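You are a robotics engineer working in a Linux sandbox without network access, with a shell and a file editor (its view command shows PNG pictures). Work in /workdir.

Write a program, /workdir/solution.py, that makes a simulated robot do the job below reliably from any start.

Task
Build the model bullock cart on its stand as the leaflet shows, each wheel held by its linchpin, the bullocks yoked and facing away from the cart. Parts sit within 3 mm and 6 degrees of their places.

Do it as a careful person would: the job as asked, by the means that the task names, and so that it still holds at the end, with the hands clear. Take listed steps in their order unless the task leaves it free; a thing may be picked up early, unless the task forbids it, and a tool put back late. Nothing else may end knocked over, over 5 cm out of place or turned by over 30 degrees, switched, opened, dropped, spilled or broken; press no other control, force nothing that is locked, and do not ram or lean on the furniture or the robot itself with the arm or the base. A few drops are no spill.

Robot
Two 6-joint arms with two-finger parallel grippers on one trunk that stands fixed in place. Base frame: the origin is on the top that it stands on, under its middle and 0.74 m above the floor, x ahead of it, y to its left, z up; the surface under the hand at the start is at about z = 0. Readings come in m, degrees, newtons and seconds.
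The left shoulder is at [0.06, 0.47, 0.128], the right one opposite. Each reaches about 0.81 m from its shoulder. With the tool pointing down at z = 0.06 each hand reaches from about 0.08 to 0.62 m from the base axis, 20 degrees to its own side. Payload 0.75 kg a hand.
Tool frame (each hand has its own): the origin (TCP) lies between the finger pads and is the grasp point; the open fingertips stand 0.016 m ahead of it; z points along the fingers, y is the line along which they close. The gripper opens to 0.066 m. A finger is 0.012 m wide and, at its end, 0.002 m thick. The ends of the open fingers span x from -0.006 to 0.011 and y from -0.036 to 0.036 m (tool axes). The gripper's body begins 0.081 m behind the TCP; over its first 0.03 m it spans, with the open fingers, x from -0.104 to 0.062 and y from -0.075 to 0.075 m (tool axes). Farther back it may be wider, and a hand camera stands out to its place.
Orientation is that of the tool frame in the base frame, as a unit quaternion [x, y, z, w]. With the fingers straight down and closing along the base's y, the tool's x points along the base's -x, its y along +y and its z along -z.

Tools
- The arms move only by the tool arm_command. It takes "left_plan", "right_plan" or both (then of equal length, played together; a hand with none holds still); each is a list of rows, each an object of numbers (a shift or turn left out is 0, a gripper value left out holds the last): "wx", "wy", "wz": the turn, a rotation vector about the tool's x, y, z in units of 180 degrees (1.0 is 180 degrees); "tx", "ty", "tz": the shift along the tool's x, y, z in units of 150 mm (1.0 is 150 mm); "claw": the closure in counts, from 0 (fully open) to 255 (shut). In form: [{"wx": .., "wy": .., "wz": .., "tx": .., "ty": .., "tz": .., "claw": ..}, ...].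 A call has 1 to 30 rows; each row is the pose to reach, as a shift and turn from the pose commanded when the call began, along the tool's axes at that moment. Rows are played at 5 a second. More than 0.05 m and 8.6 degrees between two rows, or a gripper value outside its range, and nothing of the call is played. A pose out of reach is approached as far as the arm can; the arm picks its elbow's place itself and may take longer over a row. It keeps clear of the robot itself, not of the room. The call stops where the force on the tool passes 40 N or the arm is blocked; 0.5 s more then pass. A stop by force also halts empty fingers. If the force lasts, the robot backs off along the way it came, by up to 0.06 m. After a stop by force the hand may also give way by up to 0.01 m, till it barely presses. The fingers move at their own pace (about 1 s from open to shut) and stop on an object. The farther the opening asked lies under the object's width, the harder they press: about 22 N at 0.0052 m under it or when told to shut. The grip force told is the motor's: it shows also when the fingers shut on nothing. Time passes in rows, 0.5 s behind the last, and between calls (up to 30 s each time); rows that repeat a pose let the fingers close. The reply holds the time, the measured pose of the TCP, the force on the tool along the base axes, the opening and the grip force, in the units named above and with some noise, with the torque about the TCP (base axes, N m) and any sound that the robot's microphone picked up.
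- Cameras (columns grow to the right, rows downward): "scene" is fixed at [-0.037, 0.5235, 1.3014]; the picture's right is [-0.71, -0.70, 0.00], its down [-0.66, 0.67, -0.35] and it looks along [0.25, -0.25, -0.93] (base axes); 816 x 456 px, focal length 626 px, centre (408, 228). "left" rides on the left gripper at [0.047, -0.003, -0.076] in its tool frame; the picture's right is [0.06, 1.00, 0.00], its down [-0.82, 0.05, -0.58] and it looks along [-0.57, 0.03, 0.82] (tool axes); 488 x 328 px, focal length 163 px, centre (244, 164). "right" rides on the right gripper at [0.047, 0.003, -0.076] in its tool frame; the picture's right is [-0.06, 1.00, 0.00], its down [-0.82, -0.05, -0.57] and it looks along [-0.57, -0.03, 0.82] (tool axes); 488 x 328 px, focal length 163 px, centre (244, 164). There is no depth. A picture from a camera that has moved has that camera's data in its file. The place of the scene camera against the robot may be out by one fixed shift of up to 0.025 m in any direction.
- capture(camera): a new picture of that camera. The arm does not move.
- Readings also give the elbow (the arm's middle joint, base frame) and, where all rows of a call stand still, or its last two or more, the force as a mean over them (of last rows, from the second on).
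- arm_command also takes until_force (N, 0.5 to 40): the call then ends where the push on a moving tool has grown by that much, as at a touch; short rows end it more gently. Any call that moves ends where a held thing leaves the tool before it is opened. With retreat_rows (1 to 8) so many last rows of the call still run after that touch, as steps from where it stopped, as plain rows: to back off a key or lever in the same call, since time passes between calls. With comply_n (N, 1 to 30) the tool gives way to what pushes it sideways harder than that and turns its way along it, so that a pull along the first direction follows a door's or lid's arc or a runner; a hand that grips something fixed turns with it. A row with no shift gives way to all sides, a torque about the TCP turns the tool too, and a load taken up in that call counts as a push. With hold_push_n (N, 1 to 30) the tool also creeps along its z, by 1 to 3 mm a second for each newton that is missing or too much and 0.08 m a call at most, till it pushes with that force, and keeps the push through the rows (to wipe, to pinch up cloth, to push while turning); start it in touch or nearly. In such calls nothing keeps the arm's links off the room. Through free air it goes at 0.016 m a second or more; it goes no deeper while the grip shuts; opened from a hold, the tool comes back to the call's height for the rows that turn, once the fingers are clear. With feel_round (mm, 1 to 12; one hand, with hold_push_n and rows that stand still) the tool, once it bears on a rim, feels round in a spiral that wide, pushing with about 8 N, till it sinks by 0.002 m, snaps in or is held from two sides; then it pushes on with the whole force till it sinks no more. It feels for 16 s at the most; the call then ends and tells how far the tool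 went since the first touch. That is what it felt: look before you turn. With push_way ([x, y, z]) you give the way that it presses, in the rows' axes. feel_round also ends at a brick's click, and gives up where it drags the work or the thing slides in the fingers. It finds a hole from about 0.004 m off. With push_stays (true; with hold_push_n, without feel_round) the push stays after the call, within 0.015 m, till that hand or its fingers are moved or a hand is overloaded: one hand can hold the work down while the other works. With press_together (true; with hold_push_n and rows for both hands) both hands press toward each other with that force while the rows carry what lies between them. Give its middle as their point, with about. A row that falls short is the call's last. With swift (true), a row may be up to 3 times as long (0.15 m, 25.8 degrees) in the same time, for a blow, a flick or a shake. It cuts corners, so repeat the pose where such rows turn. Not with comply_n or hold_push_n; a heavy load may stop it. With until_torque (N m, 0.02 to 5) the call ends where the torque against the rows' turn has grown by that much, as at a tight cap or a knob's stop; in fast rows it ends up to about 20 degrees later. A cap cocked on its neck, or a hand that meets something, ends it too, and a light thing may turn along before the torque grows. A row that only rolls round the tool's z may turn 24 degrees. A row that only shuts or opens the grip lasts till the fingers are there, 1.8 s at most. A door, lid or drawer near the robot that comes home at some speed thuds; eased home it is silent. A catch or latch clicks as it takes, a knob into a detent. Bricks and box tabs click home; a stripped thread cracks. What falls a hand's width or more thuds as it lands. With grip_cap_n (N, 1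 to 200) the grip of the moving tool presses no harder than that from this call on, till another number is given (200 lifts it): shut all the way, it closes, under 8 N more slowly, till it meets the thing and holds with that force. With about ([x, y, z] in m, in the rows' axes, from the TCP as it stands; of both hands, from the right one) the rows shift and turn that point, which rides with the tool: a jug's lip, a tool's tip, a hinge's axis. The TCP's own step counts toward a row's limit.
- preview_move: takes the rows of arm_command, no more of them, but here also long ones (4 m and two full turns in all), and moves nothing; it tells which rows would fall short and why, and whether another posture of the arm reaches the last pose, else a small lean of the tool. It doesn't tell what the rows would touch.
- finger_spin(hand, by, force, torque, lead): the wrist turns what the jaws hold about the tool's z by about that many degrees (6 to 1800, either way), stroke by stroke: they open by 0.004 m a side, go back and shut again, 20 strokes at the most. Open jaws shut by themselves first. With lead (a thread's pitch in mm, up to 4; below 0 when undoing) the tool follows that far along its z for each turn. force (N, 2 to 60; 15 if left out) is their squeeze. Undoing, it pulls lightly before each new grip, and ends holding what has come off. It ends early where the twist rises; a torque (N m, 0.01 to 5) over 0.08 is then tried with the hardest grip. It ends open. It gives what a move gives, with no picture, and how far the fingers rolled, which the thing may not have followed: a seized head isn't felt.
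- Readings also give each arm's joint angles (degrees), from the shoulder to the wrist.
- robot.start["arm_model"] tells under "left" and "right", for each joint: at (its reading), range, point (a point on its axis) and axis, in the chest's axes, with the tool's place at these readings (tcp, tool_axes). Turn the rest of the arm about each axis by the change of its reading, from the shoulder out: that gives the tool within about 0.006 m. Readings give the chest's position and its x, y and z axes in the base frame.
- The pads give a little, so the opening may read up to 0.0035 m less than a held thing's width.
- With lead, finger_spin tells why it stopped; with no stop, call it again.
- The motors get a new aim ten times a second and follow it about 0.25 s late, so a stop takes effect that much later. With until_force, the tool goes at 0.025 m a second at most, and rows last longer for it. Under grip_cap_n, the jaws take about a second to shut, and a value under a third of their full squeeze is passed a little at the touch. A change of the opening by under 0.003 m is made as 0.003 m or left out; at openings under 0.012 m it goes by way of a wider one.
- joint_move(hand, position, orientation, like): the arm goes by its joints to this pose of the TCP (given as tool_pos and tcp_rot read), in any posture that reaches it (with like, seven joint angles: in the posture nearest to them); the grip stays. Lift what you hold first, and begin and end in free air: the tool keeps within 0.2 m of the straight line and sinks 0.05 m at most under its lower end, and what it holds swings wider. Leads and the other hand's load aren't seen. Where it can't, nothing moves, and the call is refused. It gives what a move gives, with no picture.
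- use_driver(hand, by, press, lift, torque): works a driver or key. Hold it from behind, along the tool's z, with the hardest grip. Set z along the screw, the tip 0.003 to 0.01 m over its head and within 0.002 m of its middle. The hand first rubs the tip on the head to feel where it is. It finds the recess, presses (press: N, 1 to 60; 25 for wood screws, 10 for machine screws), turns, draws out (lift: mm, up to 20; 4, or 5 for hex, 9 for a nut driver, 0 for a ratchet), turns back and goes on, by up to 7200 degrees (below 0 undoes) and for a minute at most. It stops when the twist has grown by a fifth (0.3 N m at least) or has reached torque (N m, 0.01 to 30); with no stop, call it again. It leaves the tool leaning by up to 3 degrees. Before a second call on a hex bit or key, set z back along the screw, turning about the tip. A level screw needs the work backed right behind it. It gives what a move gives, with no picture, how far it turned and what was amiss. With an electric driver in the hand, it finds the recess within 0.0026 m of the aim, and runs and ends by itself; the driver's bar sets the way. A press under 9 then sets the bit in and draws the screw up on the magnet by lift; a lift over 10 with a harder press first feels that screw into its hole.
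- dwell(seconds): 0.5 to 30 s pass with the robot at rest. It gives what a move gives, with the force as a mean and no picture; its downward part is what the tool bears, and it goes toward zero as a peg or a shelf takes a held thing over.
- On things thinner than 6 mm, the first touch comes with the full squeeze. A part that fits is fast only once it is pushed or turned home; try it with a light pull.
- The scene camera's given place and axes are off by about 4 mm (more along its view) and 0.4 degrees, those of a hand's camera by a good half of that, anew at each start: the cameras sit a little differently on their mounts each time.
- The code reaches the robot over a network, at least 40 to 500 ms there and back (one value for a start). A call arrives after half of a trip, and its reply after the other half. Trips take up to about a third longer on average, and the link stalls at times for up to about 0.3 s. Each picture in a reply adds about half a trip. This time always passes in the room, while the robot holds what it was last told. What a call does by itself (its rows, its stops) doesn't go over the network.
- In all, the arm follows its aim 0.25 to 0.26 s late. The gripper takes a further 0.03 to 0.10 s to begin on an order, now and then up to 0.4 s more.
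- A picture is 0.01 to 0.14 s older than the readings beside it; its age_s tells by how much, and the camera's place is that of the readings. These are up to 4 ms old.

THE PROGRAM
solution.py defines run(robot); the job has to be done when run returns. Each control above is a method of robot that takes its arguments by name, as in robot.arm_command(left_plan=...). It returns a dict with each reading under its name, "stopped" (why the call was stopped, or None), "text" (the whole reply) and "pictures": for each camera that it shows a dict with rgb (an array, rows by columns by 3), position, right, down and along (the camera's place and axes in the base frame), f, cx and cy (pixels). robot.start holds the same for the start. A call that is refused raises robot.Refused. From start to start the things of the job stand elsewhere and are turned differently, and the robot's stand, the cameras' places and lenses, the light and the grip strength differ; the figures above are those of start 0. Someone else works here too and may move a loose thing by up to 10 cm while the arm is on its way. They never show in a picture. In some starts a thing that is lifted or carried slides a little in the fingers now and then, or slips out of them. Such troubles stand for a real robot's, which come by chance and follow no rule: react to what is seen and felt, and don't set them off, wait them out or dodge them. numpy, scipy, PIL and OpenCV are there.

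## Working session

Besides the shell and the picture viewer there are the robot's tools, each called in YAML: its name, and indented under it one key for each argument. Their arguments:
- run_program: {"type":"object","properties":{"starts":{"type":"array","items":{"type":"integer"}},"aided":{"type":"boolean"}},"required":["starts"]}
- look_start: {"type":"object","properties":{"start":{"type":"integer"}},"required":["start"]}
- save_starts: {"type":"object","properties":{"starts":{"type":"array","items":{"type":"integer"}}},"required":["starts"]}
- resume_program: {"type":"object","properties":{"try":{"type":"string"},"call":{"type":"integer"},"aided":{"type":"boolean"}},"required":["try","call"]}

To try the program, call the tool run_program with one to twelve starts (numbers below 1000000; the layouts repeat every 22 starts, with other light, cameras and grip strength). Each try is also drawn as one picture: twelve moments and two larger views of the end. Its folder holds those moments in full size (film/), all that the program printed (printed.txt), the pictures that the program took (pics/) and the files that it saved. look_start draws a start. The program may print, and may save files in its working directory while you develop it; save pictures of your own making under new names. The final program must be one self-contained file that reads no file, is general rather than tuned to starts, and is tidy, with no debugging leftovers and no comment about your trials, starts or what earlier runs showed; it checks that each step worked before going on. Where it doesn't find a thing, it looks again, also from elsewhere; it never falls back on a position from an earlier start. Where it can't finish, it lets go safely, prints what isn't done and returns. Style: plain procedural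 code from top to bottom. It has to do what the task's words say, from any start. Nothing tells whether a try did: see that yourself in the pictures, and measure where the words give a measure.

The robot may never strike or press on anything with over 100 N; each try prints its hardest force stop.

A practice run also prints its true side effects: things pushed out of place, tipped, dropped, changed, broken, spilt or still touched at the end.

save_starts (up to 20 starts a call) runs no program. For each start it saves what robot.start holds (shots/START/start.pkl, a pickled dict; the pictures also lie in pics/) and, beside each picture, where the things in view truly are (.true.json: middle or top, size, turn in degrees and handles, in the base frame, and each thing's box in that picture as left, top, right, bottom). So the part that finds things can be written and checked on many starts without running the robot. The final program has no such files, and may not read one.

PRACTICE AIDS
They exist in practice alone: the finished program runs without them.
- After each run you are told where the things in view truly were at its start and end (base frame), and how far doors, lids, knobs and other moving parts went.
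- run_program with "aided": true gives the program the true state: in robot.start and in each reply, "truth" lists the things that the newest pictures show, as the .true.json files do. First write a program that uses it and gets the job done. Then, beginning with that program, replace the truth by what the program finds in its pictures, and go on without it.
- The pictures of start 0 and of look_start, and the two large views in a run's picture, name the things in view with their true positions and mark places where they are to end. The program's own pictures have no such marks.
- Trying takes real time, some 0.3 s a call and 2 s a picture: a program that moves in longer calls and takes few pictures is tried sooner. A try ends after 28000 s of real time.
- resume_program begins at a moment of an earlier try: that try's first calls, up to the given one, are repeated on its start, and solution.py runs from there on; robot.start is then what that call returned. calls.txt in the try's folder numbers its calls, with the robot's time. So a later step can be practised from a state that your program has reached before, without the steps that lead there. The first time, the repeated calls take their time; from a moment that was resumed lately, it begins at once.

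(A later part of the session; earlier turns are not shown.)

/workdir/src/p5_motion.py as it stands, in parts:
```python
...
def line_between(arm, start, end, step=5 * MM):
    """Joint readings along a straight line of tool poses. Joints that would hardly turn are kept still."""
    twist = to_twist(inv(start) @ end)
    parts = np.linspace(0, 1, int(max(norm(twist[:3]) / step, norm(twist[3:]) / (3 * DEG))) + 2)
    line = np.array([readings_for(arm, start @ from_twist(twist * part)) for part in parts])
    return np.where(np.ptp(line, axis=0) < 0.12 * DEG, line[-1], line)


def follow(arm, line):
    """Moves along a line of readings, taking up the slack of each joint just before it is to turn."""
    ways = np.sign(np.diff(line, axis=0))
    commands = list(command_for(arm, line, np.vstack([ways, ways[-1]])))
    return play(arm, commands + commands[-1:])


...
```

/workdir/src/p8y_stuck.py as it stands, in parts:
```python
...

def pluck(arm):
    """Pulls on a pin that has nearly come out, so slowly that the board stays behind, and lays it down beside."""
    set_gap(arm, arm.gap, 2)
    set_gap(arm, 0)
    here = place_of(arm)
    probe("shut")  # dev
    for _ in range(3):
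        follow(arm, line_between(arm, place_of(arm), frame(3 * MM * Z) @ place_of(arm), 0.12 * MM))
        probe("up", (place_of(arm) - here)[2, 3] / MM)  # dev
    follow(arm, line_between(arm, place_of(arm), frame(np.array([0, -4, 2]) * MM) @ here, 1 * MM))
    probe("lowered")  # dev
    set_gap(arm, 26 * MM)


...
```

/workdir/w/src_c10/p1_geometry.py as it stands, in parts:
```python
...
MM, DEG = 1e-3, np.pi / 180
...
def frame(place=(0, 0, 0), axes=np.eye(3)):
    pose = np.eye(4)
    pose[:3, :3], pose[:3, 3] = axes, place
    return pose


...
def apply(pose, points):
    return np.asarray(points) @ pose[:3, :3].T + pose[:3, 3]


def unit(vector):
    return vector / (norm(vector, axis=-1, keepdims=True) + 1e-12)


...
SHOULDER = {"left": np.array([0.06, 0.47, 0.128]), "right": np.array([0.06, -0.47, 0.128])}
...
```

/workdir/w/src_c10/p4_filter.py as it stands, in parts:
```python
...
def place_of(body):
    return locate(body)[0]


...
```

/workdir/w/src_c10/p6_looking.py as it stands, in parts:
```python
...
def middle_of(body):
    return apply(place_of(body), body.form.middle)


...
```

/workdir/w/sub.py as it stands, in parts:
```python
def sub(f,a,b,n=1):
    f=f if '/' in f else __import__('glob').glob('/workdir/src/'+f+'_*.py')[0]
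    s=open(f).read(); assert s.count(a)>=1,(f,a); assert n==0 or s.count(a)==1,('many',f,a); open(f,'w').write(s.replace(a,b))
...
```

View /workdir/w/a.png

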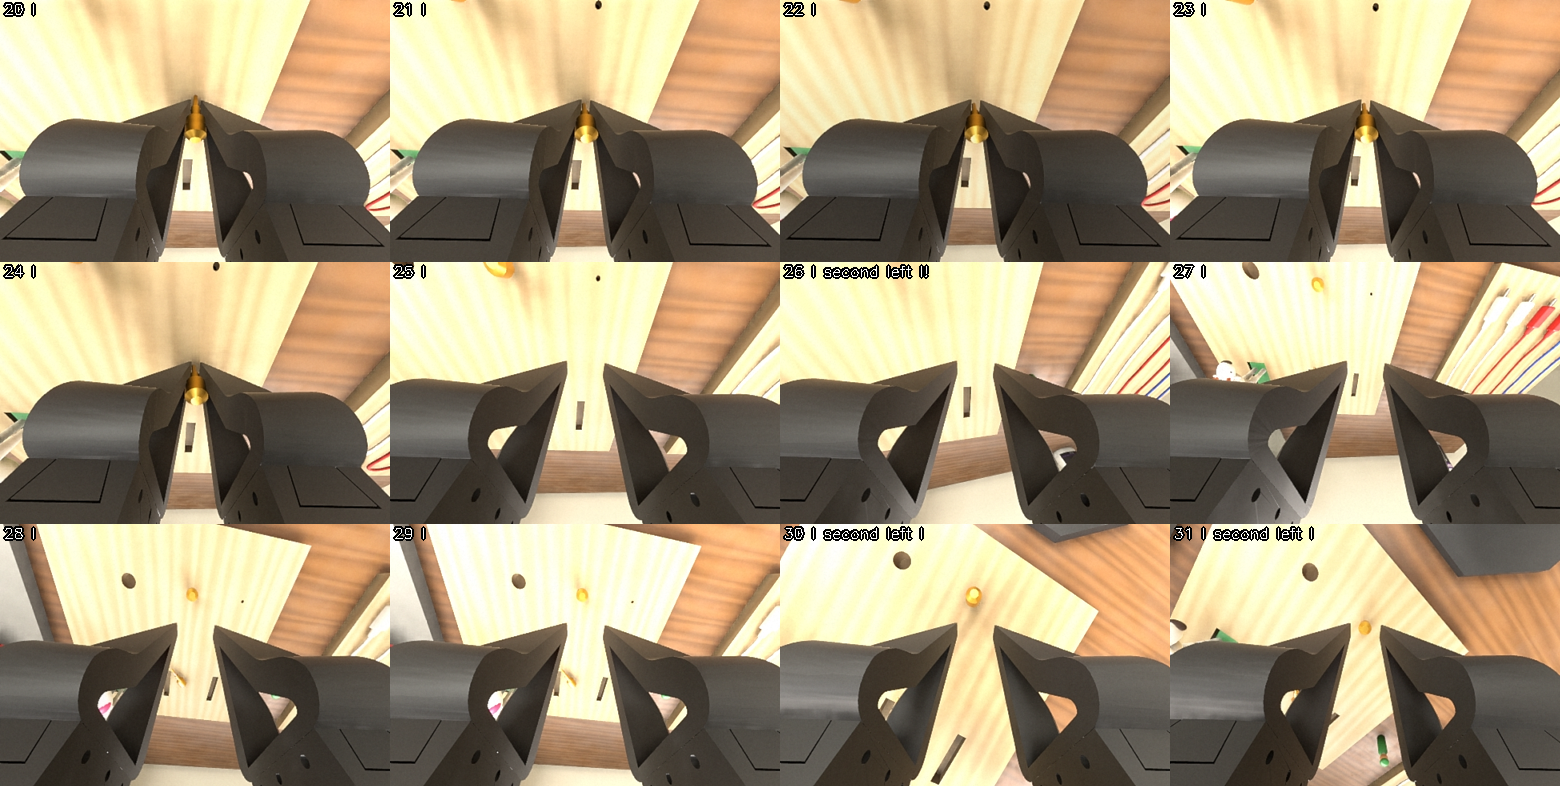

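```bash
cd /workdir; grep -E "^\[26[0-9]\]" runs/091_start17/notes.txt | cut -c1-520; cat src/p5_motion.py
```

```text
[260]  pic49 l left linchpin n106 s0.97 m0.84 e3.9 x1 
[260] free after 5 [275.67 524.4   20.5 ] 89.83
[260] CHECKPOINT 260 free real 208
[260] plan left linchpin left w 11.50 [-0.   -0.82 -0.57] 100 6.08 1 [ 0.57  0.   -0.82]
[263]  pic50 l left linchpin n64 s0.86 m0.72 e2.1 x0 
[264] settle 0 0.75 [-0.8   0.01  0.07  0.8  -0.54 -1.32] [-1.  1.  1. -1. -1.  1.]
[265]  pic51 l left linchpin n63 s0.89 m0.73 e2.1 x0 
[266] !! arm_command None t: 554.8 left hand out of reach, approached as far as the arm can: row 7 (row 7: the arm would meet the robot's body; short by 0.004 m and 0.0 degrees) left joints allow a turn about the tool's z of: [30.0, 0.0]
[268] # SETB the left arm was stopped near its goal
[268] views left left linchpin 45 45 25.72 (np.float64(0.1094036229720252), np.float64(0.16940362297202521))


# ---------------------------------------------------------------- room and reach

# The robot's trunk stops each waist at the side where it stands.
LIMITS = {"left": np.array([[-75, -95, -58, -165, 14, -170], [150, 64, 84, 165, 121, 170]]) * DEG,
          "right": np.array([[-150, -95, -58, -165, 14, -170], [75, 64, 84, 165, 121, 170]]) * DEG}
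LEEWAY = 1 * DEG
# The robot keeps the knuckles about this far from the axis of their arm's base.
KEEP_OUT, KNUCKLES = 122 * MM, np.array([(3, 35, -45), (3, -35, -45)]) * MM
ROOMY, CLUTTER = 25 * MM, 60 * MM


def strain(arm, tools, leeway=0.0):
    """A cost for each tool pose that grows near the arm's limits and is infinite beyond them."""
    q = joints_at(arm.side, tools) - arm.offsets
    spare = np.minimum(q - LIMITS[arm.side][0], LIMITS[arm.side][1] - q)
    cost = 0.6 * np.exp(-np.maximum(spare, 0) / (8 * DEG)).sum(-1) + 0.15 * q[..., 3] ** 2
    knuckles = KNUCKLES @ tools[..., :2, :3].swapaxes(-1, -2) + tools[..., None, :2, 3] - SHOULDER[arm.side][:2]
    cost += np.exp((KEEP_OUT - norm(knuckles, axis=-1).min(-1)) / (8 * MM))
    return np.where((spare < -leeway).any(-1), np.inf, cost)


def moved(pose, cover):
    return np.c_[apply(pose, cover[:, :3]), cover[:, 3]]


def link_balls(side, q):
    """Balls along the upper arm and the forearm."""
    points = linkage(side, q)[1]
    middles = np.vstack([np.linspace(points[1], points[2], 9)[3:], np.linspace(points[2], points[4], 9)])
    return np.c_[middles, np.full(len(middles), 38 * MM)]


def load_balls(arm, gap=None):
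    """Balls that cover the hand and what it holds, in the tool's frame."""
    hand = hand_balls(arm.gap if gap is None else gap)
    return np.vstack([hand, moved(arm.held.pose, arm.held.cover)]) if arm.held else hand


def obstacles(but=None, arm=None):
    """The things that no hand holds, the arms' bases and an arm with its next poses, as points and as slabs."""
    covers = [moved(place_of(body), body.cover) for body in world.things
              if body.known and body is not but and body.parent not in world.arms and body.form is not BOARD]
    covers += [moved(frame(shoulder * (1, 1, 0)), BASE_BALLS) for shoulder in SHOULDER.values()]
    points = [cover[:, :3] for cover in covers]
    if arm:
        links = link_balls(arm.side, arm.joints + arm.offsets)
        shell = surface_points(egg((0, 0, 0), (38, 38, 38)), 15) * MM
        points.append((links[:, None, :3] + shell).reshape(-1, 3))
        points += [apply(tool, load_balls(arm)[:, :3]) for tool in [place_of(arm)] + arm.bound_for]
    return Record(tree=cKDTree(np.vstack(points), balanced_tree=False, compact_nodes=False), floor=0,
                  slabs=[(inv(place_of(mark)), mark.form.solids[0]) for mark in world.landmarks if mark.known])


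def clearances(scene, poses, cover, floor=0.0, clutter=-1.0):
    """How far, up to ROOMY, some balls are at each pose from the obstacles, a floor and clutter beside the boards."""
    points = cover[:, :3] @ poses[..., :3, :3].swapaxes(-1, -2) + poses[..., None, :3, 3]
    apart = scene.tree.query(points, distance_upper_bound=ROOMY + cover[:, 3].max())[0]
    for inward, slab in scene.slabs:
        apart = np.minimum(apart, (apply(inward, points) @ slab.normals.T - slab.offsets).max(-1))
    beside = (points[..., 1] < world.span[0]) | (points[..., 1] > world.span[1])
    height = points[..., 2] - np.maximum(np.where(beside, clutter, -1), floor + scene.floor)
    return np.minimum(np.minimum(apart, height) - cover[:, 3], ROOMY)


def room(scene, poses, cover, floor=0.0):
    """The least clearance at each pose for a move that need not go near anything."""
    return clearances(scene, poses, cover, max(floor, world.floor), CLUTTER).min(-1)


# ---------------------------------------------------------------- moving an arm
# A soft joint droops under its load and trails its command by some slack. It stops at the same
# place again only if it arrives the same way, so fine moves end with a run-up of the joints.

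RUN_UP = np.array([1.0, 2.0, 1.6, 1.8, 1.8, 1.8]) * DEG
MOST_LAG = 0.9 * DEG
SHOULDER_ONLY = np.eye(6)[1]
FULL_GAP = 66 * MM


class Trouble(Exception):
    """Anything that goes wrong."""


class Setback(Trouble):
    """A step that did not work out and may be tried again."""


class Loss(Trouble):
    """A part has fallen out of the fingers."""


class Defeat(Trouble):
    """Something that keeps the job from being finished."""


def softness(arm, q):
    """Each joint's droop and slack in this posture, from the levers of the hand and the elbow."""
    tool, points, directions = linkage(arm.side, q)
    levers = (np.cross(apply(tool, -0.12 * Z) - points, -Z) * directions).sum(1)
    elbow = np.cross(points[2] - points[1], -Z) @ directions[1]
    droop = levers * (0, 1.97, 1.46, 5.3, 2.4, 0) + 1.04 * elbow * SHOULDER_ONLY
    slack = abs(levers) * (0, 1.72, 0.2, 1.2, 0.4, 0) + (0.125, 0.01, 0.34, 0.134, 0.19, 0.18)
    return droop * DEG, slack * DEG


def take_readings(reply):
    for arm in world.arms:
        axes = Rotation.from_quat(reply[arm.side + "_tcp_rot"]).as_matrix()
        joints = joints_at(arm.side, frame(reply[arm.side + "_tool_pos"], axes))
        if abs(joints - arm.joints).max() > 0:
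            set_joints(arm, joints)
        arm.gap, arm.push = max(reply[arm.side + "_finger_gap"], 0), reply[arm.side + "_force"][2]
        arm.form = hand_shape(arm.gap)


def plan_for(arm, path, gaps):
    """The argument that takes an arm through some commanded joint angles, with no gap, one gap or one for each."""
    back = inv(tool_at(arm.side, arm.command))
    twists = [to_twist(back @ tool_at(arm.side, q)) / np.repeat([0.15, np.pi], 3) for q in path]
    rows = [dict(zip(("tx", "ty", "tz", "wx", "wy", "wz"), twist.tolist())) for twist in twists]
    for row, gap in zip(rows, [] if gaps is None else np.broadcast_to(gaps, len(rows))):
        row["claw"] = int(np.clip(round(255 * (1 - gap / FULL_GAP)), 0, 255))
    return {arm.side + "_plan": rows}


def play(arm, corners, gap=None, **options):
    """Commands a row, or more for a long step, for each set of joint angles. Tells whether all were played."""
    path = [q for a, b in zip([arm.command, *corners], corners) for q in steps_between(arm, a, b, 0.04, 7.7 * DEG)]
    for first in range(0, len(path), 30):
        piece = path[first:first + 30]
        try:
            reply = world.robot.arm_command(**plan_for(arm, piece, gap), **options)
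        except world.robot.Refused:
            return False
        take_readings(reply)
        arm.command = piece[-1]
        if reply["stopped"] or "out of reach" in reply["text"]:
            renew_command(arm)
            heed_stop(arm, reply["stopped"] or "")
            return False
    return True


def lose(arm):
    part, arm.held = arm.held, None
    attach(part, None)
    part.known = False


def heed_stop(arm, reason):
    world.knocks += "passed its limit" in reason
    if world.knocks > 5:
        raise Defeat("the arms keep meeting something unseen")
    if arm.held and "left the tool" in reason:
        lose(arm)
        raise Loss("the part has slipped out of the %s hand" % arm.side)


def renew_command(arm):
    """Commands the arm anew, in absolute terms, to about where it is."""
    arm.command = command_for(arm, arm.joints)
    tool = tool_at(arm.side, arm.command)
    with suppress(world.robot.Refused):
        take_readings(world.robot.joint_move(hand=arm.side, position=tool[:3, 3].tolist(),
                                             orientation=Rotation.from_matrix(tool[:3, :3]).as_quat().tolist()))


def readings_for(arm, tool):
    """The joint readings at which the tool truly has this pose."""
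    return joints_at(arm.side, tool @ inv(arm.pose)) - arm.offsets


def command_for(arm, readings, ways=0):
    """The command at which the joints stop at these readings when they arrive in these directions."""
    droop, slack = softness(arm, np.reshape(readings, (-1, 6))[-1])
    return np.asarray(readings) - droop - arm.lag.mean(0) + ways * (slack + (arm.lag[1] - arm.lag[0]) / 2)


def arrival_ways(arm, line):
    """The direction in which each joint is to arrive at the end of a line of readings."""
    usual = np.r_[-np.sign(SHOULDER[arm.side][1]), np.ones(5)]
    return np.where(np.ptp(line, axis=0) == 0, usual, np.sign(line[-1] - line[-2]))


def allowed(arm, lines):
    """Asks the robot whether it would let the hand, as wide open as it is now, run up along some lines."""
    path = list(np.linspace(arm.command, lines[0][0], 6)[1:])
    for line in lines:
        path += list(command_for(arm, [line[0] - arrival_ways(arm, line) * RUN_UP, line[-1]]))
    return "robot's body" not in world.robot.preview_move(**plan_for(arm, path, None))["text"]


def set_gap(arm, gap, rows=4, **options):
    """Works the fingers, with the arm no longer pushing in any direction."""
    play(arm, [command_for(arm, arm.joints)] * rows, gap, **options)


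def tools_along(arm, path):
    return np.array([tool_at(arm.side, q + arm.offsets) for q in path])


def steps_between(arm, start, end, length, angle):
    """Joint angles from start (left out) to end, in tool steps of about this length and angle at most."""
    tools = tools_along(arm, np.linspace(start, end, 9))
    steps = np.array([to_twist(inv(a) @ b) for a, b in zip(tools, tools[1:])])
    count = 8 * max(norm(steps[:, :3], axis=1).max() / length, norm(steps[:, 3:], axis=1).max() / angle)
    return list(np.linspace(start, end, int(count) + 2)[1:])


def route_is_clear(arm, scene, corners):
    """Whether a path keeps clear; near its ends it may be as tight as they are."""
    if np.isinf(strain(arm, tools_along(arm, corners[1:]), LEEWAY)).any():
        return False
    path = corners[:1] + [q for a, b in zip(corners, corners[1:]) for q in steps_between(arm, a, b, 0.015, 5 * DEG)]
    tools, cover = tools_along(arm, path), load_balls(arm)
    from_ends = norm(tools[:, None, :3, 3] - tools[[0, -1], :3, 3], axis=2)
    for floors in ((), (world.floor, CLUTTER)):
        clear = clearances(scene, tools, cover, *floors).min(-1)
        if (clear < np.minimum((clear[[0, -1]] - 3 * MM + 0.15 * from_ends).min(1), 18 * MM)).any():
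            return False
    return room(scene, frame(), np.vstack([link_balls(arm.side, q + arm.offsets) for q in path[1::3]])) > 0


def travel(arm, tool):
    """Goes to a pose round the obstacles, to within the joints' slack."""
    scene, chance = obstacles(arm=arm.other), world.chance
    here, goal = place_of(arm), readings_for(arm, tool)
    for attempt in range(60):
        corners = [arm.joints]
        for end in (here, tool)[:2 * (attempt > 0)]:
            aside = chance.normal(size=3) * 0.03 * (attempt > 8) - end[:3, 2] * 0.04 * (attempt % 2 == 0)
            corners.append(readings_for(arm, frame(aside + Z * 0.018 * (attempt % 9 + 1)) @ end))
        if attempt > 20:
            corners.insert(2, readings_for(arm, arm.home) + chance.normal(size=6) * 0.15)
        corners = corners[:1] + [np.clip(corner, *LIMITS[arm.side]) for corner in corners[1:]] + [goal]
        if route_is_clear(arm, scene, corners):
            break
    else:
        raise Setback("no clear way for the %s arm" % arm.side)
    arm.lag, arm.run_ups = arm.lag * np.exp(-abs(goal - arm.joints).max() / (25 * DEG)), 0
    path = [arm.command]
    for corner in corners[1:]:
        path += steps_between(arm, path[-1], command_for(arm, corner), 0.03 if arm.held else 0.04, 7.5 * DEG)
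        path.append(path[-1])
    if not play(arm, path[1:]):
        raise Setback("the %s arm was stopped on its way" % arm.side)


def park(arm):
    if norm(place_of(arm)[:3, 3] - arm.home[:3, 3]) > 0.03:
        travel(arm, arm.home)
        renew_command(arm)


def travel_to_any(arm, tools):
    for tool in tools:
        with suppress(Setback):
            travel(arm, tool)
            return True
    return False


def line_between(arm, start, end, step=5 * MM):
    """Joint readings along a straight line of tool poses. Joints that would hardly turn are kept still."""
    twist = to_twist(inv(start) @ end)
    parts = np.linspace(0, 1, int(max(norm(twist[:3]) / step, norm(twist[3:]) / (3 * DEG))) + 2)
    line = np.array([readings_for(arm, start @ from_twist(twist * part)) for part in parts])
    return np.where(np.ptp(line, axis=0) < 0.12 * DEG, line[-1], line)


def follow(arm, line):
    """Moves along a line of readings, taking up the slack of each joint just before it is to turn."""
    ways = np.sign(np.diff(line, axis=0))
    commands = list(command_for(arm, line, np.vstack([ways, ways[-1]])))
    return play(arm, commands + commands[-1:])


def shift(arm, way):
    """Moves the hand straight by a short way in the base frame."""
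    here = place_of(arm)
    return follow(arm, line_between(arm, here, frame(way) @ here))


def dip(arm, tool):
    """The turn of the shoulder alone that lowers the tool by a millimetre."""
    return SHOULDER_ONLY * MM / norm((tool[:3, 3] - SHOULDER[arm.side])[:2])


def off_line(arm, line, points, along, joints=None):
    """How far some points of the hand are from the end of a line, with a weight for the way along it."""
    joints = arm.joints if joints is None else joints
    here, before, end = (apply(tool_at(arm.side, q), points) for q in (joints, line[-2], line[-1]))
    way = unit(end - before)
    return norm(here - end - (1 - along) * way * ((here - end) * way).sum(1, keepdims=True), axis=1).max()


def settle(arm, line, points, along, tolerance, rounds=8):
    """Runs up along a line of readings, and again, until some points of the hand end within the tolerance."""
    still, slack, ways = np.ptp(line, axis=0) == 0, softness(arm, line[-1])[1], arrival_ways(arm, line)
    for attempt in range(rounds):
        shares = [off_line(arm, line, points, along, line[-1] + error) for error in np.diag(arm.joints - line[-1])]
        again = ~still | (np.array(shares) > 0.4 * tolerance)
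        aims = command_for(arm, line, ways)
        aims[2:] -= 0.7 * slack * still
        path = steps_between(arm, arm.command, aims[0] - ways * 2 * slack, 0.015, 6 * DEG)
        path += [aims[0] - ways * RUN_UP * part for part in (1, 1, 0.5)] + list(aims) + [aims[-1]]
        if not play(arm, np.where(again, path, arm.command)):
            raise Setback("the %s arm was stopped near its goal" % arm.side)
        error = np.clip(arm.joints - line[-1], -1.5 * DEG, 1.5 * DEG) * again
        change = error / min(1 + 0.5 * arm.run_ups, 4) * np.where([ways > 0, ways < 0], 1, 0.7)
        arm.lag, arm.run_ups = np.clip(arm.lag + change, -MOST_LAG, MOST_LAG), arm.run_ups + 1
        note("settle", attempt, off_line(arm, line, points, along) / MM, (arm.joints - line[-1]) / DEG, ways * again)
        if off_line(arm, line, points, along) < tolerance * (1 + 0.08 * attempt):
            break
        if attempt > 1 and off_line(arm, line, points, along) > 3.5 * MM:
            raise Setback("something is in the way of the %s hand" % arm.side)
```

```bash
cd /workdir; cat src/p7_planning.py; cat src/p8_actions.py
```

```text
# ---------------------------------------------------------------- the parts and how they may be held


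def grips(point, closing, toward, width, leans, depth, cost=0.0, spare=14, play=1.0):
    """Ways to pinch a point, so far behind the fingertips, with the tool leaning about the closing line."""
    found = []
    for lean, s in itertools.product(leans, SIDES):
        ahead = apply(turn(closing, lean * DEG), toward)
        axes = np.c_[np.cross(s * closing, ahead), s * closing, ahead]
        tool = frame(np.array(point) * MM, axes) @ frame((depth * Z - TIP) * MM)
        found.append(Record(tool=tool, pinch=(TIP - depth * Z) * MM, width=width * MM, spare=spare * MM,
                            cost=cost, play=play))
    return found


def opening(grip):
    return min(grip.width + grip.spare, FULL_GAP)


ROUND = [turn(Z, angle * DEG) for angle in range(0, 360, 15)]
HALF_TURN = [frame(), turn(Z, np.pi)]
UP, OVER, DOWN = (0, 0, 0), (90, 0, 0), (180, 0, 0)
LEANS = range(-60, 61, 15)

# twins: turns after which a part looks the same. rests: turns (degrees) in which it may lie.
# feet: points that enter its seat first. depth: how far they go in. tolerance: how well they are aimed.
# hover: from how far above the seat it is lowered. All in millimetres.
KINDS = {
    "wheel": Record(
        twins=ROUND + [turn(Y, np.pi) @ spin for spin in ROUND], rests=[UP, OVER],
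        feet=[(0, 0, 0)], depth=35.5, tolerance=0.7, hover=0,
        grips=grips((0, 36.5, 0), Z, -Y, 5.2, [0], 23.5, 0, 17) + grips((0, 0, 7), Y, -Z, 20.5, [0], 3, 1.5, 10)),
    "pin": Record(
        twins=ROUND, rests=[UP, OVER], feet=[(0, 0, 0)], depth=12.5, tolerance=0.3, hover=38,
        grips=grips((0, 0, 29), Y, -Z, 11.5, [0, 15, 30], 6, 0, 10)
        + grips((0, 0, 29), Y, -Z, 11.5, [45, 55], 3, 0.5, 9)
        + grips((0, 0, 29), Y, -Z, 11.5, [70, 90, 105], 2.6, 0.3, 8)
        + grips((0, 0, 14), Y, -Z, 5.5, [70, 90, 110], 3.3, 0.5, 8, 0.6)
        + [grip for x in (-2.5, 0, 2.5) for grip in grips((x, 0, 18.5), Z, Y, 37, [0], 3, 1 + abs(x) / 8, 10, 0.3)]),
    "bullock": Record(
        twins=[frame()], rests=[UP, OVER, (-90, 0, 0)],
        feet=[(-30, 0, 0), (30, 0, 0)], depth=8, tolerance=0.27, hover=15,
        grips=grips((-8, 0, 52), Y, -Z, 25.5, LEANS, 6) + grips((10, 0, 52), Y, -Z, 23, [0, 15, 30, 45, 60], 5, 0.7)
        + grips((-18, 0, 52), Y, -Z, 23, [0, -15, -30, -45, -60], 5, 0.7)
        + [grip for s in SIDES for grip in grips((-8, 0, 52), unit(Y + 0.25 * s * Z), unit(0.25 * s * Y - Z), 26,
                                                 range(-30, 31, 15), 8, 0.8)
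           + grips((-8, 0, 52), Z, s * Y, 33, [-20, 0, 20], 5, 1.5) + grips((0, 0, 4), X, s * Y, 59, [0], 4, 2)]),
    "bed": Record(
        twins=[frame()], rests=[UP, DOWN], feet=[(x, 0, 0) for x in PEGS_X], depth=11.5, tolerance=0.45, hover=22,
        grips=grips((-14, 0, 7), Y, -Z, 56, LEANS, 5) + grips((25, 0, 7), Y, -Z, 11.8, [0, 30, 60], 5, 1.5)
        + [grip for x in (-30, -50, -70, -90) for grip in grips((x, 0, 5), Y, Z, 56, [0], 4, 1.5)]
        + [grip for s in SIDES for grip in grips((-50, 24 * s, 6), Z, -s * Y, 12, [0], 12, 2)]),
    "rail": Record(
        twins=HALF_TURN, rests=[UP, OVER], feet=[(-42, 0, 0), (42, 0, 0)], depth=8, tolerance=0.27, hover=15,
        grips=[grip for x in (0, 13, 26, 38) for grip in grips((x, 0, 40), Y, -Z, 4.7, LEANS, 9, x / 50)]
        + [grip for x in (-25, 25) for grip in grips((x, 0, 21.4), Z, Y, 42.5, [0], 1, 1, 10)]),
    "doll": Record(
        twins=ROUND, rests=[UP, OVER], feet=[(0, 0, 0)], depth=8, tolerance=0.5, hover=15,
        grips=grips((0, 0, 21), Y, -Z, 14, [0, 15, 30, 45, 60], 4) + grips((0, 0, 18), Y, -Z, 14, [75, 90], 3.5, 0.3)
        + grips((0, 0, 7), Y, -Z, 14, [90, 110], 3.5, 0.5)),
    "yoke": Record(
        twins=HALF_TURN + [frame(10 * MM * Z) @ turn(axis, np.pi) for axis in (X, Y)], rests=[UP, (0, 90, 0)],
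        feet=[(0, 0, 0)], depth=14, tolerance=0.45, hover=15,
        grips=grips((0, 0, 6), X, -Z, 13, [0, 15, 30, 45], 4) + grips((0, 25, 6), X, -Z, 13, LEANS, 4, 0.5)
        + grips((0, 30, 5), Z, X, 10, [-30, 0, 30], 4, 1)),
}


def new_part(name, kind, form, base, place, way=Z):
    """A part with its seat on a base; way is the direction in which it would come off."""
    part = new_thing(name, form, KINDS[kind].twins, KINDS[kind].rests)
    part.kind, part.base, part.way = KINDS[kind], base, way
    part.done, part.askew, part.tries, part.efforts = False, False, 0, 0
    part.seat = frame(np.array(place) * MM) @ turn(X, np.pi / 2 if kind == "wheel" else 0)
    part.feet, part.depth = np.array(part.kind.feet) * MM, part.kind.depth * MM
    part.tolerance = part.kind.tolerance * MM
    part.blind = np.array([blindness(part, grip) for grip in part.kind.grips])
    return part


def blindness(part, grip):
    """A cost for a grip with which the hand's own camera cannot tell where the part's feet are."""
    arm = world.arms[0]
    view = inv(grip.tool @ arm.camera.pose)
    slope = outline(arm.lens, part.form, view, [(hand_shape(grip.width), inv(arm.camera.pose))]).slope
    carry = adjoint(grip.tool @ frame(TIP * MM))
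    doubt = inv(inv(carry @ SLIPPED @ carry.T) + slope.T @ slope / (1 + len(slope) / 50))
    feet = [adjoint(frame(-foot))[:2] for foot in part.feet]
    return 0.8 * np.log1p(max(np.trace(foot @ doubt @ foot.T) for foot in feet) ** 0.5 / part.tolerance)


def list_things():
    """The things of the job; the parts come in the leaflet's order."""
    stand, world.leaflet = new_thing("stand", STAND), new_thing("leaflet", LEAFLET)
    world.landmarks = [stand, new_thing("first board", BOARD, HALF_TURN), new_thing("second board", BOARD, HALF_TURN)]
    sides = (("left", 1), ("right", -1))
    parts = [new_part(side + " wheel", "wheel", WHEEL, stand, (AXLE_X, 44.3 * s, AXLE_Z), s * Y) for side, s in sides]
    parts += [new_part(side + " linchpin", "pin", PIN, stand, (AXLE_X, PIN_Y * s, 50.5)) for side, s in sides]
    parts += [new_part(coat + " bullock", "bullock", bullock(coat), stand, (72, y, 8))
              for coat, y in (("white", -32), ("black", 32))]
    bed = new_part("bed", "bed", BED, stand, (0, 0, 68))
    parts += [bed] + [new_part(side + " rail", "rail", RAIL, bed, (-75, 22 * s, 4)) for side, s in sides]
    parts += [new_part("doll", "doll", DOLL, bed, (-14, 0, 4)), new_part("yoke", "yoke", YOKE, bed, (YOKE_X, 0, 12))]
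    world.stand, world.bed, world.parts = stand, bed, parts


def nearest_seat(part):
    pose, seats = relative(part.base, part)[0], part.seat @ part.twins
    return seats[(seats[:, :3, :3] * pose[:3, :3]).sum((1, 2)).argmax()]


def misfit(part):
    """How far a part is out of its seat along its way and across it, and by what angle it is turned."""
    pose, seat = relative(part.base, part)[0], nearest_seat(part)
    off = apply(pose, part.form.middle) - apply(seat, part.form.middle)
    turned = to_twist(inv(seat) @ pose)[3:]
    out = off @ part.way
    return out, norm(off - out * part.way), norm(turned[:2] if len(part.twins) >= len(ROUND) else turned)


def is_seated(part):
    out, across, angle = misfit(part)
    if part.form is PIN:
        return bool(abs(out) < 2.4 * MM and across < 3.5 * MM and angle < 14 * DEG)
    return bool(max(abs(out), across) < 2.4 * MM and angle < max(4.8 * DEG, 3 * MM / part.form.radius))


def is_on_axle(part):
    out, across, _ = misfit(part)
    return part.way[2] == 0 and abs(out) < part.depth - 3 * MM and across < 4 * MM


# ---------------------------------------------------------------- planning

STAND_OFF, LET_GO, PASS_COST = 18 * MM, 7 * MM, 2.5


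def crowding(clear, least):
    """A cost for balls that are close to something; infinite if one is closer than least."""
    nearest = clear.min(-1)
    cost = np.log1p(np.exp(-np.maximum(clear, 0) / (1.5 * MM)).sum(-1) / 4) + np.clip(2 - nearest / MM, 0, 2)
    return np.where(nearest < least, np.inf, cost)


def cheapest(costs, count):
    return np.argsort(costs)[:min(count, np.isfinite(costs).sum())]


def reach_costs(arm, scene, tools, gap, way):
    """For each of some tool poses, what it costs to have the hand there and to leave along a way."""
    cover, costs = hand_balls(gap), np.full(len(tools), np.inf)
    rough = np.maximum(strain(arm, tools), strain(arm, frame(1.4 * way) @ tools)) + 1 + tools[:, 2, 2]
    rough += np.maximum(norm(tools[:, :3, 3] - SHOULDER[arm.side], axis=1) - 0.56, 0) / 0.04
    best = cheapest(rough, 300)
    best = best[cheapest(rough[best] + crowding(clearances(scene, tools[best], cover[::7]), 0.5 * MM), 10)]
    costs[best] = rough[best]
    for part, least, weight in ((0, 0.5 * MM, 1), (0.2, 1 * MM, 0.4), (0.5, 1.2 * MM, 0.4), (1, 1.2 * MM, 0.4)):
        best = best[np.isfinite(costs[best])]
        costs[best] += weight * crowding(clearances(scene, frame(way * part) @ tools[best], cover), least)
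    return costs


def seat_costs(arm, part, grip, scene):
    base = place_of(part.base)
    way = base[:3, :3] @ part.way * (part.depth + STAND_OFF)
    return grip.cost + reach_costs(arm, scene, base @ part.seat @ part.twins @ grip.tool, grip.width + LET_GO, way)


@lru_cache(200)
def pass_costs(kind, give):
    """For each grip and twin, what it costs to take a part from a hand that has the grip give."""
    giver = np.vstack([hand_balls(give.width - 1 * MM), hand_balls(give.width + LET_GO)])
    scene = Record(tree=cKDTree(giver[:, :3]), slabs=[], floor=0)
    costs = np.full((len(kind.grips), len(kind.twins)), np.inf)
    for row, take in zip(costs, kind.grips):
        tools = inv(give.tool) @ np.array(kind.twins) @ take.tool
        apart = tools[:, 2, 2] < np.cos(55 * DEG)
        if apart.any():
            shut = hand_balls(take.width - 1 * MM)[1:-len(PALM_BALLS):2]
            clear = clearances(scene, tools[apart], np.vstack([shut, hand_balls(opening(take))[::2]]), -9)
            clear[:, -len(PALM_BALLS) // 2:] -= 12 * MM
            row[apart] = PASS_COST + take.cost + crowding(clear, 2.5 * MM) + 0.3 * abs(tools[apart, 2, 2] + 0.2)
    return costs


def costs_to_finish(part, passes):
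    """For each arm and grip, the cost of seating the part after at most so many hand-overs."""
    scene, grips = obstacles(part), part.kind.grips
    costs = {arm: part.blind + [seat_costs(arm, part, grip, scene).min() for grip in grips] for arm in world.arms}
    for _ in range(passes):
        steps = np.array([pass_costs(part.kind, give).min(1) for give in grips])
        costs = {arm: np.minimum(costs[arm], (steps + costs[arm.other]).min(1)) for arm in world.arms}
    return costs


def vary(costs, part):
    """After failures, the choice is left more and more to chance."""
    return costs + world.chance.uniform(0, min(0.5 * part.tries, 2), np.shape(costs))


def grip_like(grip, **changes):
    return Record(**{**vars(grip), **changes})


def pick_options(arm, part, grip, freedom, scene, way):
    """The costs of a grip on each twin; with some freedom also askew, and with more from any side and opened less.

    The part turns to fit as the fingers shut.
    """
    askew, twins = min(12 * DEG, 4 * MM / grip.width), np.tile(part.twins, (1 + 12 * freedom, 1, 1))
    ranges = np.array([0, 0, 0, askew, 8 * DEG, askew]) * freedom
    if freedom > 1:
        twins, grip = world.chance.choice(twins, 800), grip_like(grip, spare=7 * MM)
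        ranges += (3 * MM, 0, 1.5 * MM, 0, 165 * DEG, 0)
    twists = world.chance.uniform(-ranges, ranges, (len(twins), 6))
    twists[:len(part.twins)] = 0
    twists[:, [0, 2, 3, 5]] *= grip.play
    tools = twins @ grip.tool @ motions(frame(), grip.pinch, twists)
    costs = reach_costs(arm, scene, place_of(part) @ tools, opening(grip), way) + grip.cost
    costs = vary(costs + norm(twists / (6 * MM, 1, 3 * MM, askew, 1, askew), axis=1), part)
    return [(costs[k], grip_like(grip, tool=tools[k])) for k in cheapest(costs, 10)]


def is_reachable(arm, grip, part, way):
    """Whether the robot would let a hand make a grip, with a little to spare from the arm's base."""
    inward = (SHOULDER[arm.side] - middle_of(part)) * (1, 1, 0)
    if norm(inward) > 0.21:
        return True
    if abs(arm.gap - opening(grip)) > 1.5 * MM:
        set_gap(arm, opening(grip))
    tool = frame(2 * MM * unit(inward)) @ place_of(part) @ grip.tool
    return allowed(arm, [line_between(arm, frame(way * out) @ tool, tool) for out in (1.3, 0.9)])


def ways_on(arm, part, grip, finish):
    """For a part held with a grip: the costs of seating each twin, and of passing it to each grip and twin."""
    return (seat_costs(arm, part, grip, obstacles(part)) + blindness(part, grip),
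            pass_costs(part.kind, grip) + finish[arm.other][:, None])


def plan_pick(part, way):
    """The arm and the grip with which to take a part that lies still."""
    scene, plans = obstacles(), [(np.inf, None, None)]
    lowest = moved(place_of(part), part.cover)[:, 2].min()
    scene.floor = max(lowest, 0) * (lowest < 4 * MM)
    for freedom, limit in enumerate((PASS_COST + 2, 4 * PASS_COST, np.inf)):
        finish = costs_to_finish(part, 2 * (freedom > 0))
        options = [(cost + min(finish[arm][g], 10), cost, arm, option)
                   for arm in world.arms for g, grip in enumerate(part.kind.grips)
                   for cost, option in pick_options(arm, part, grip, freedom, scene, way)]
        options = [option for option in sorted(options, key=itemgetter(0))[:100] if option[0] < limit + 3]
        reachable = (option for option in options if is_reachable(*option[2:], part, way))
        for _, cost, arm, grip in itertools.islice(reachable, 1 + 4 * freedom):
            plans.append((cost + min(12, *map(np.min, ways_on(arm, part, grip, finish))), arm, grip))
        cost, arm, grip = min(plans, key=itemgetter(0))
        if cost < limit:
            note("plan", part.name, arm.side, "w", grip.width / MM, grip.tool[:3, 2], len(options), cost, freedom, (place_of(part) @ grip.tool)[:3, 2])
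            return arm, grip
    raise Setback("no way to take the " + part.name)


def plan_held(arm, part):
    """Either the pose in which to seat a held part, or else the grip with which the other hand is to take it."""
    grip = Record(tool=inv(part.pose), width=arm.gap + 0.7 * MM, cost=0)
    seats, passes = (vary(costs, part) for costs in ways_on(arm, part, grip, costs_to_finish(part, 2)))
    note("held", seats.min(), passes.min())
    if seats.min() > max(passes.min(), PASS_COST + 2):
        g, t = np.unravel_index(passes.argmin(), passes.shape)
        return None, grip_like(part.kind.grips[g], tool=part.twins[t] @ part.kind.grips[g].tool)
    if np.isinf(seats.min()):
        raise Setback("no way to seat the " + part.name)
    note("seat", arm.side, seats.min(), (place_of(part.base) @ part.seat @ part.twins[seats.argmin()] @ grip.tool)[:3, 2])
    return part.seat @ part.twins[seats.argmin()], None


def meeting_places(giver, part, grip):
    """Poses of a held part, the best first, at which the other hand can take it with a grip."""
    count = 20000
    poses = np.tile(frame(), (count, 1, 1))
    poses[:, :3, :3] = Rotation.random(count, random_state=world.chance).as_matrix()
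    poses[:, :3, 3] = world.chance.uniform((0.24, -0.08, 0.14), (0.38, 0.08, 0.22), (count, 3))
    gives, takes = poses @ inv(part.pose), poses @ grip.tool
    facing = (takes[:, 1, 2] - gives[:, 1, 2]) * np.sign(SHOULDER[giver.side][1])
    costs = strain(giver, gives) + strain(giver.other, takes) - facing + 0.5 * (gives[:, 2, 2] + takes[:, 2, 2])
    costs += 0.1 * abs(joints_at(giver.side, gives) - giver.joints).max(1)
    best, scene = cheapest(costs, 60), obstacles()
    clear = np.minimum(room(scene, gives[best], load_balls(giver), 0.05),
                       room(scene, takes[best], hand_balls(opening(grip)), 0.05))
    return poses[best[clear > 20 * MM]]


def resting_places(arm, part):
    """Tool poses, the best first, that would leave a held part lying on a free and even place on a board."""
    chance, scene, cover, poses = world.chance, obstacles(), part.cover[::9], []
    for _ in range(3000):
        spot = apply(place_of(chance.choice(world.landmarks[1:])), np.r_[chance.uniform(-0.08, 0.08, 2), 0.017])
        lying = chance.choice(part.rests) @ chance.choice(part.twins)
        poses.append(frame(spot) @ turn(Z, chance.uniform(0, 7)) @ lying)
    poses = np.array(poses)[room(scene, frame(22 * MM * Z) @ poses, cover) > 20 * MM]
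    uneven = np.array([(world.uneven.query(moved(pose, cover)[:, :2])[0] < 15 * MM).mean() for pose in poses])
    tools = (poses @ inv(part.pose))[uneven <= np.percentile(np.r_[uneven, 1], 20)]
    return tools[cheapest(reach_costs(arm, scene, tools, arm.gap + LET_GO, 30 * MM * Z), 5)]


# ---------------------------------------------------------------- taking, passing and seating a part

FINGERTIPS = np.array([TIP]) * MM


def watch(arm, size, watcher=None):
    """Measures how the part lies in the hand, with the hand's own camera and perhaps the other's."""
    part = arm.held
    if arm.gap < 0.8 * MM:
        lose(arm)
        raise Loss("the %s has slipped out of the fingers" % part.name)
    disturb(part, size)
    before = part.pose  # dev
    seen = watcher and look(watcher, part)
    seen = look(arm, part, 0 if seen else 0.65) or seen
    slid = to_twist(frame(-TIP * MM) @ part.pose @ inv(before) @ frame(TIP * MM)) * U6  # dev
    if norm(slid[:3]) > 2 or norm(slid[3:]) > 5: note("SLID", part.name, slid, -place_of(arm)[2, :3])  # dev
    return seen


def confirm(body):
    """Makes sure of where a thing is, and looks for it if it is not where it was."""
    if body.known and (inspect(body) or inspect(body)):
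        return
    say("looking for", body.name)
    if body in world.parts and np.hypot(*misfit(body)[:2]) < body.depth + 2 * STAND_OFF:
        put_in_seat(body)
        if inspect(body) and inspect(body):
            return attach(body, None)
    find(body, [])
    inspect(body)


def close_on(arm, part, grip, way):
    """Brings the open hand in along a way to a grip on the part, and shuts it."""
    def tool(out):
        return frame(way * out) @ place_of(part) @ grip.tool

    set_gap(arm, opening(grip))
    travel(arm, tool(1.3))
    if look(arm, part) is False:
        raise Setback("the %s is not where it was" % part.name)
    try:
        settle(arm, line_between(arm, tool(1.3), tool(0.8)), FINGERTIPS, 0.6, 1.5 * MM, 3)
        if look(arm, part) is False:
            raise Setback("the %s is not where it was" % part.name)
        for _ in range(3):
            line = line_between(arm, tool(0.9), tool(0))
            if off_line(arm, line, FINGERTIPS, 0.8) < 1.1 * MM:
                break
            settle(arm, line, FINGERTIPS, 0.8, 0.7 * MM, 5)
            look(arm, part)
        note("at grip", to_twist(inv(tool(0)) @ place_of(arm)) * U6)
        set_gap(arm, 0)
        note("gap", arm.gap / MM, grip.width / MM)
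        spare = 0.3 * MM if part.parent in world.arms else 3 * MM
        if not -min(5 * MM, 1.2 * MM + 0.14 * grip.width) < arm.gap - grip.width < spare:
            set_gap(arm, opening(grip))
            raise Setback("the fingers missed the " + part.name)
    except Setback:
        shift(arm, way)
        disturb(part, 1)
        raise
    attach(part, arm)
    arm.held = part


def let_go(arm, way):
    """Opens the fingers a little and draws them off along a way; upward, at first by the shoulder alone."""
    set_gap(arm, arm.gap + LET_GO + 1 * MM)
    arm.held = None
    if unit(way)[2] > 0.99:
        follow(arm, arm.joints - np.outer((0, 5, 10, 14), dip(arm, place_of(arm))))
    return shift(arm, way)


def set_down(arm):
    """Lays what a hand holds on a free place, to be found again later."""
    park(arm.other)
    for tool in resting_places(arm, arm.held):
        if travel_to_any(arm, [frame(25 * MM * Z) @ tool]):
            follow(arm, line_between(arm, place_of(arm), tool))
            lose(arm)
            let_go(arm, 30 * MM * Z)
            return
    raise Setback("no place to lay down the " + arm.held.name)


def pick(part):
    way = Z * 28 * MM
    arm, grip = plan_pick(part, way)
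    park(arm.other)
    close_on(arm, part, grip, way)
    if is_on_axle(part):
        part.goal = nearest_seat(part)
        push_home(arm, part, line_between(arm, place_of(arm), tool_for(part, -1 * MM), 2.5 * MM), None)
        release(arm, part, None)
    else:
        shift(arm, way)
        watch(arm, 1.2)
        note("lifted", to_twist(inv(grip.tool) @ inv(part.pose)) * U6, arm.gap / MM)


def hand_over(giver, part, grip):
    taker, places = giver.other, meeting_places(giver, part, grip)
    if not len(places):
        raise Setback("no place to pass the " + part.name)
    park(taker)
    travel(giver, places[0] @ inv(part.pose))
    watch(giver, 0.5)
    inspect(part)
    back = -(places[0] @ grip.tool)[:3, 2] * 25 * MM
    close_on(taker, part, grip, back)
    if not let_go(giver, -place_of(giver)[:3, 2] * 35 * MM):
        set_gap(giver, 0)
        attach(part, giver)
        giver.held = part
        let_go(taker, back)
        raise Setback("the hands caught on each other")
    watch(taker, 1.2, giver)
    note("passed", to_twist(inv(grip.tool) @ inv(part.pose)) * U6, taker.gap / MM)


def tool_for(part, out):
    """The pose of the hand that holds a part when that is so far out of its seat."""
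    return place_of(part.base) @ frame(part.way * out) @ part.goal @ inv(part.pose)


def show(arm, part):
    """Holds a part out in the open, where the other hand's camera measures how it lies in the fingers."""
    seated = tool_for(part, 0)
    about = frame(-apply(seated @ part.pose, part.form.middle))
    tools = frame((0.3, 0.17 * SHOULDER[arm.side][1], 0.18)) @ np.array(ROUND) @ about @ seated
    costs = strain(arm, tools) + 0.4 * abs(joints_at(arm.side, tools) - joints_at(arm.side, seated)).max(1)
    park(arm.other)
    travel_to_any(arm, tools[cheapest(costs, 4)])
    watch(arm, 0.5)
    seen = 0
    for attempt in range(5):
        if inspect(part):
            seen += 1
        elif not seen:
            watch(arm, attempt)
        note("shown", seen, vagueness(part, arm, part.feet) / MM)
        if seen and vagueness(part, arm, part.feet) < part.tolerance * (0.7 + 0.3 * seen):
            break
    park(arm.other)
    if not seen:
        raise Setback("the %s cannot be made out in the hand" % part.name)


def way_in(arm, part, spare):
    """Lines of readings: one that ends just before the seat, and one on from there a little way into it."""
    if part.way[2] == 0:
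        before = tool_for(part, part.depth + (3 + spare) * MM)
        return (line_between(arm, tool_for(part, part.depth + STAND_OFF), before, 3 * MM),
                line_between(arm, before, tool_for(part, part.depth - 13 * MM), 2.5 * MM))
    # Going down by the shoulder alone leaves the other joints where they have settled.
    tool = tool_for(part, part.depth - 0.7 * MM)
    rim, down = readings_for(arm, tool), dip(arm, tool)
    heights = np.r_[part.kind.hover, np.arange(part.kind.hover - 5, -1, -3.3) + 5][:-1]
    return rim - np.outer(np.r_[heights, 5] + spare, down), rim + np.outer((-4, -2, 0, 1.5, 3), down)


def aim(arm, part, watcher):
    """Brings a part to rest just before its seat. Gives the line on which it is to go in."""
    for attempt in range(10):
        watch(arm, 0.05, watcher)
        before, inside = way_in(arm, part, 0 if attempt else 4)
        feet, doubt = apply(part.pose, part.feet), vagueness(part, arm, part.feet)
        note("aim", off_line(arm, before, feet, 0.1) / MM, "doubt", doubt / MM, vagueness(part, part.base, part.feet) / MM, np.array(misfit(part)) * U6[1:4])
        if max(world.stand.misses, part.base.misses) > 1:
            raise Setback("the %s is not where it was" % part.base.name)
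        if part.misses > 2 + part.tries or doubt > (0.8 + 0.2 * part.tries) * MM + 1.5 * part.tolerance:
            raise Setback("the %s has shifted in the fingers" % part.name)
        tolerance = part.tolerance * min(1 + 0.2 * attempt, 2)
        if attempt == 9 or attempt and off_line(arm, before, feet, 0.1) < 1.15 * tolerance:
            return inside
        settle(arm, before, feet, 0.1, tolerance * (1 if attempt else 3))


def jog(part):
    """Allows for a touch having moved the stand and the part's base."""
    disturb(world.stand, 0.4)
    if part.base is world.bed:
        disturb(world.bed, 0.4)


def push_home(arm, part, line, watcher):
    """Moves a part along a line, and on into its seat for as long as it follows. Gives how far out it stays."""
    before = min(misfit(part)[0], part.depth)
    for overshoot in (0, 1, 2, 2):
        follow(arm, line)
        jog(part)
        watch(arm, 0.4, watcher)
        out = misfit(part)[0]
        note("entered", np.array(misfit(part)) * U6[1:4], "hand", to_twist(inv(tool_for(part, 0)) @ place_of(arm)) * U6)
        if out < 1.5 * MM or out > before - 1.3 * MM and (part.way[2] or out > part.depth / 2):
            break
        before, end = out, 0.5 * MM if part.way[2] else -overshoot * MM
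        line = line_between(arm, place_of(arm), tool_for(part, end), 2.5 * MM)
    return out


def put_in_seat(part):
    put(part, part.seat if part.form is PIN else nearest_seat(part), spread(0.25, 0.6), part.base)
    disturb(part, 1 if part.form is PIN else 0.4)


def check(part, seen=None):
    """Looks at a part until it is clear whether it sits in its place. No single view decides against it."""
    ayes = noes = 0
    for _ in range(7):
        if seen and is_seated(part):
            ayes += 1
            if ayes > noes and vagueness(part, part.base, [part.form.middle]) < (0.45 + 0.15 * ayes) * MM:
                break
        elif seen is not None:
            noes += 1
            if noes > ayes + 1:
                break
            put_in_seat(part)
        seen = inspect(part)
        note("inspected", seen, np.array(misfit(part)) * U6[1:4], vagueness(part, part.base, [part.form.middle]) / MM)
    part.done = ayes > noes and is_seated(part)
    part.askew = part.done and part.form is PIN and not straighten(part)


def rest_on_base(part):
    """Lets a part ride with its base, allowing for it to sink the rest of the way."""
    sink = np.r_[part.way * misfit(part)[0], 0, 0, 0]
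    attach(part, part.base)
    if part.form is PIN:
        put_in_seat(part)
    disturb(part, 0.6)
    loosen(part, own_doubt(part, np.outer(sink, sink), place_of(part.base)))


def release(arm, part, watcher):
    rest_on_base(part)
    let_go(arm, Z * 20 * MM)
    jog(part)
    seen = any([look(camera, part) for camera in (arm, watcher) if camera]) or None
    note("released", seen, np.array(misfit(part)) * U6[1:4], vagueness(part, part.base, [part.form.middle]) / MM)
    check(part, seen)
    if not part.done:
        attach(part, None)
        raise Setback("the %s is not in its place" % part.name)


def seat(arm, part, goal):
    part.goal = goal
    show(arm, part)
    travel(arm, tool_for(part, part.depth + STAND_OFF))
    watch(arm, 0.1)
    arm.bound_for = [tool_for(part, part.depth * k) for k in (0, 0.5, 1)]
    views = good_views(arm.other, part, (0.12, 0.2), arm.bound_for[-1] @ inv(place_of(arm)))
    watcher = arm.other if travel_to_any(arm.other, views) else None
    arm.bound_for = []
    checkpoint("standoff")
    for attempt in range(3):
        # After a miss the aim is scattered a little, in case it has a steady error.
        scatter = 0.15 * MM * min(attempt + part.tries, 4)
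        part.goal = frame(np.cross(part.way, world.chance.normal(size=3)) * scatter) @ goal
        out = push_home(arm, part, aim(arm, part, watcher), watcher)
        if out < 0.53 * part.depth:
            return release(arm, part, watcher)
        say("miss", part.name, out / MM)
        shift(arm, place_of(part.base)[:3, :3] @ part.way * (part.depth + 10 * MM - out))
        jog(part)
        disturb(part, 0.2)
    raise Setback("the %s does not go in" % part.name)
```

```bash
cd /workdir; cat w/sub.py; python3 - <<'E'
import sys; sys.path.insert(0,'w')
from sub import *
sub('p8y','''def pluck(arm):''','''def pluck(arm, board):''')
sub('p8y','''    follow(arm, line_between(arm, place_of(arm), frame(np.array([0, -4, 2]) * MM) @ here, 1 * MM))
''','''    inward = unit((place_of(board) - here)[:3, 3] * (1, 1, 0))
    follow(arm, line_between(arm, place_of(arm), frame(inward * 15 * MM + Z * 6 * MM) @ here, 1 * MM))
''')
sub('p8y','        pluck(arm)\n','        pluck(arm, board)\n')
sub('p7','''    inward = (SHOULDER[arm.side] - middle_of(part)) * (1, 1, 0)
    if norm(inward) > 0.21:
        return True
''','''    inward, wrist = (SHOULDER[arm.side] - apply(place_of(part) @ grip.tool, [0 * Z, -0.12 * Z])) * (1, 1, 0)
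    if min(norm(inward), norm(wrist)) > 0.21:
        return True
''')
E
grep -n "^def apply" -A4 src/p1_geometry.py
```

```text
def sub(f,a,b,n=1):
    f=f if '/' in f else __import__('glob').glob('/workdir/src/'+f+'_*.py')[0]
    s=open(f).read(); assert s.count(a)>=1,(f,a); assert n==0 or s.count(a)==1,('many',f,a); open(f,'w').write(s.replace(a,b))
def fn(f,name,new):
    """replace a top-level function (with decorators kept)"""
    import re
    f=__import__('glob').glob('/workdir/src/'+f+'_*.py')[0]; s=open(f).read()
    m=re.search(r'^def '+name+r'\(.*?(?=\n\n\n|\n\Z|\Z)',s,re.S|re.M); assert m,name
    if new.strip(): s=s[:m.start()]+new.strip('\n')+s[m.end():]
    else: s=s[:m.start()].rstrip('\n')+s[m.end():]
    open(f,'w').write(s)
50:def apply(pose, points):
51-    return np.asarray(points) @ pose[:3, :3].T + pose[:3, 3]
52-
53-
54-def unit(vector):
```

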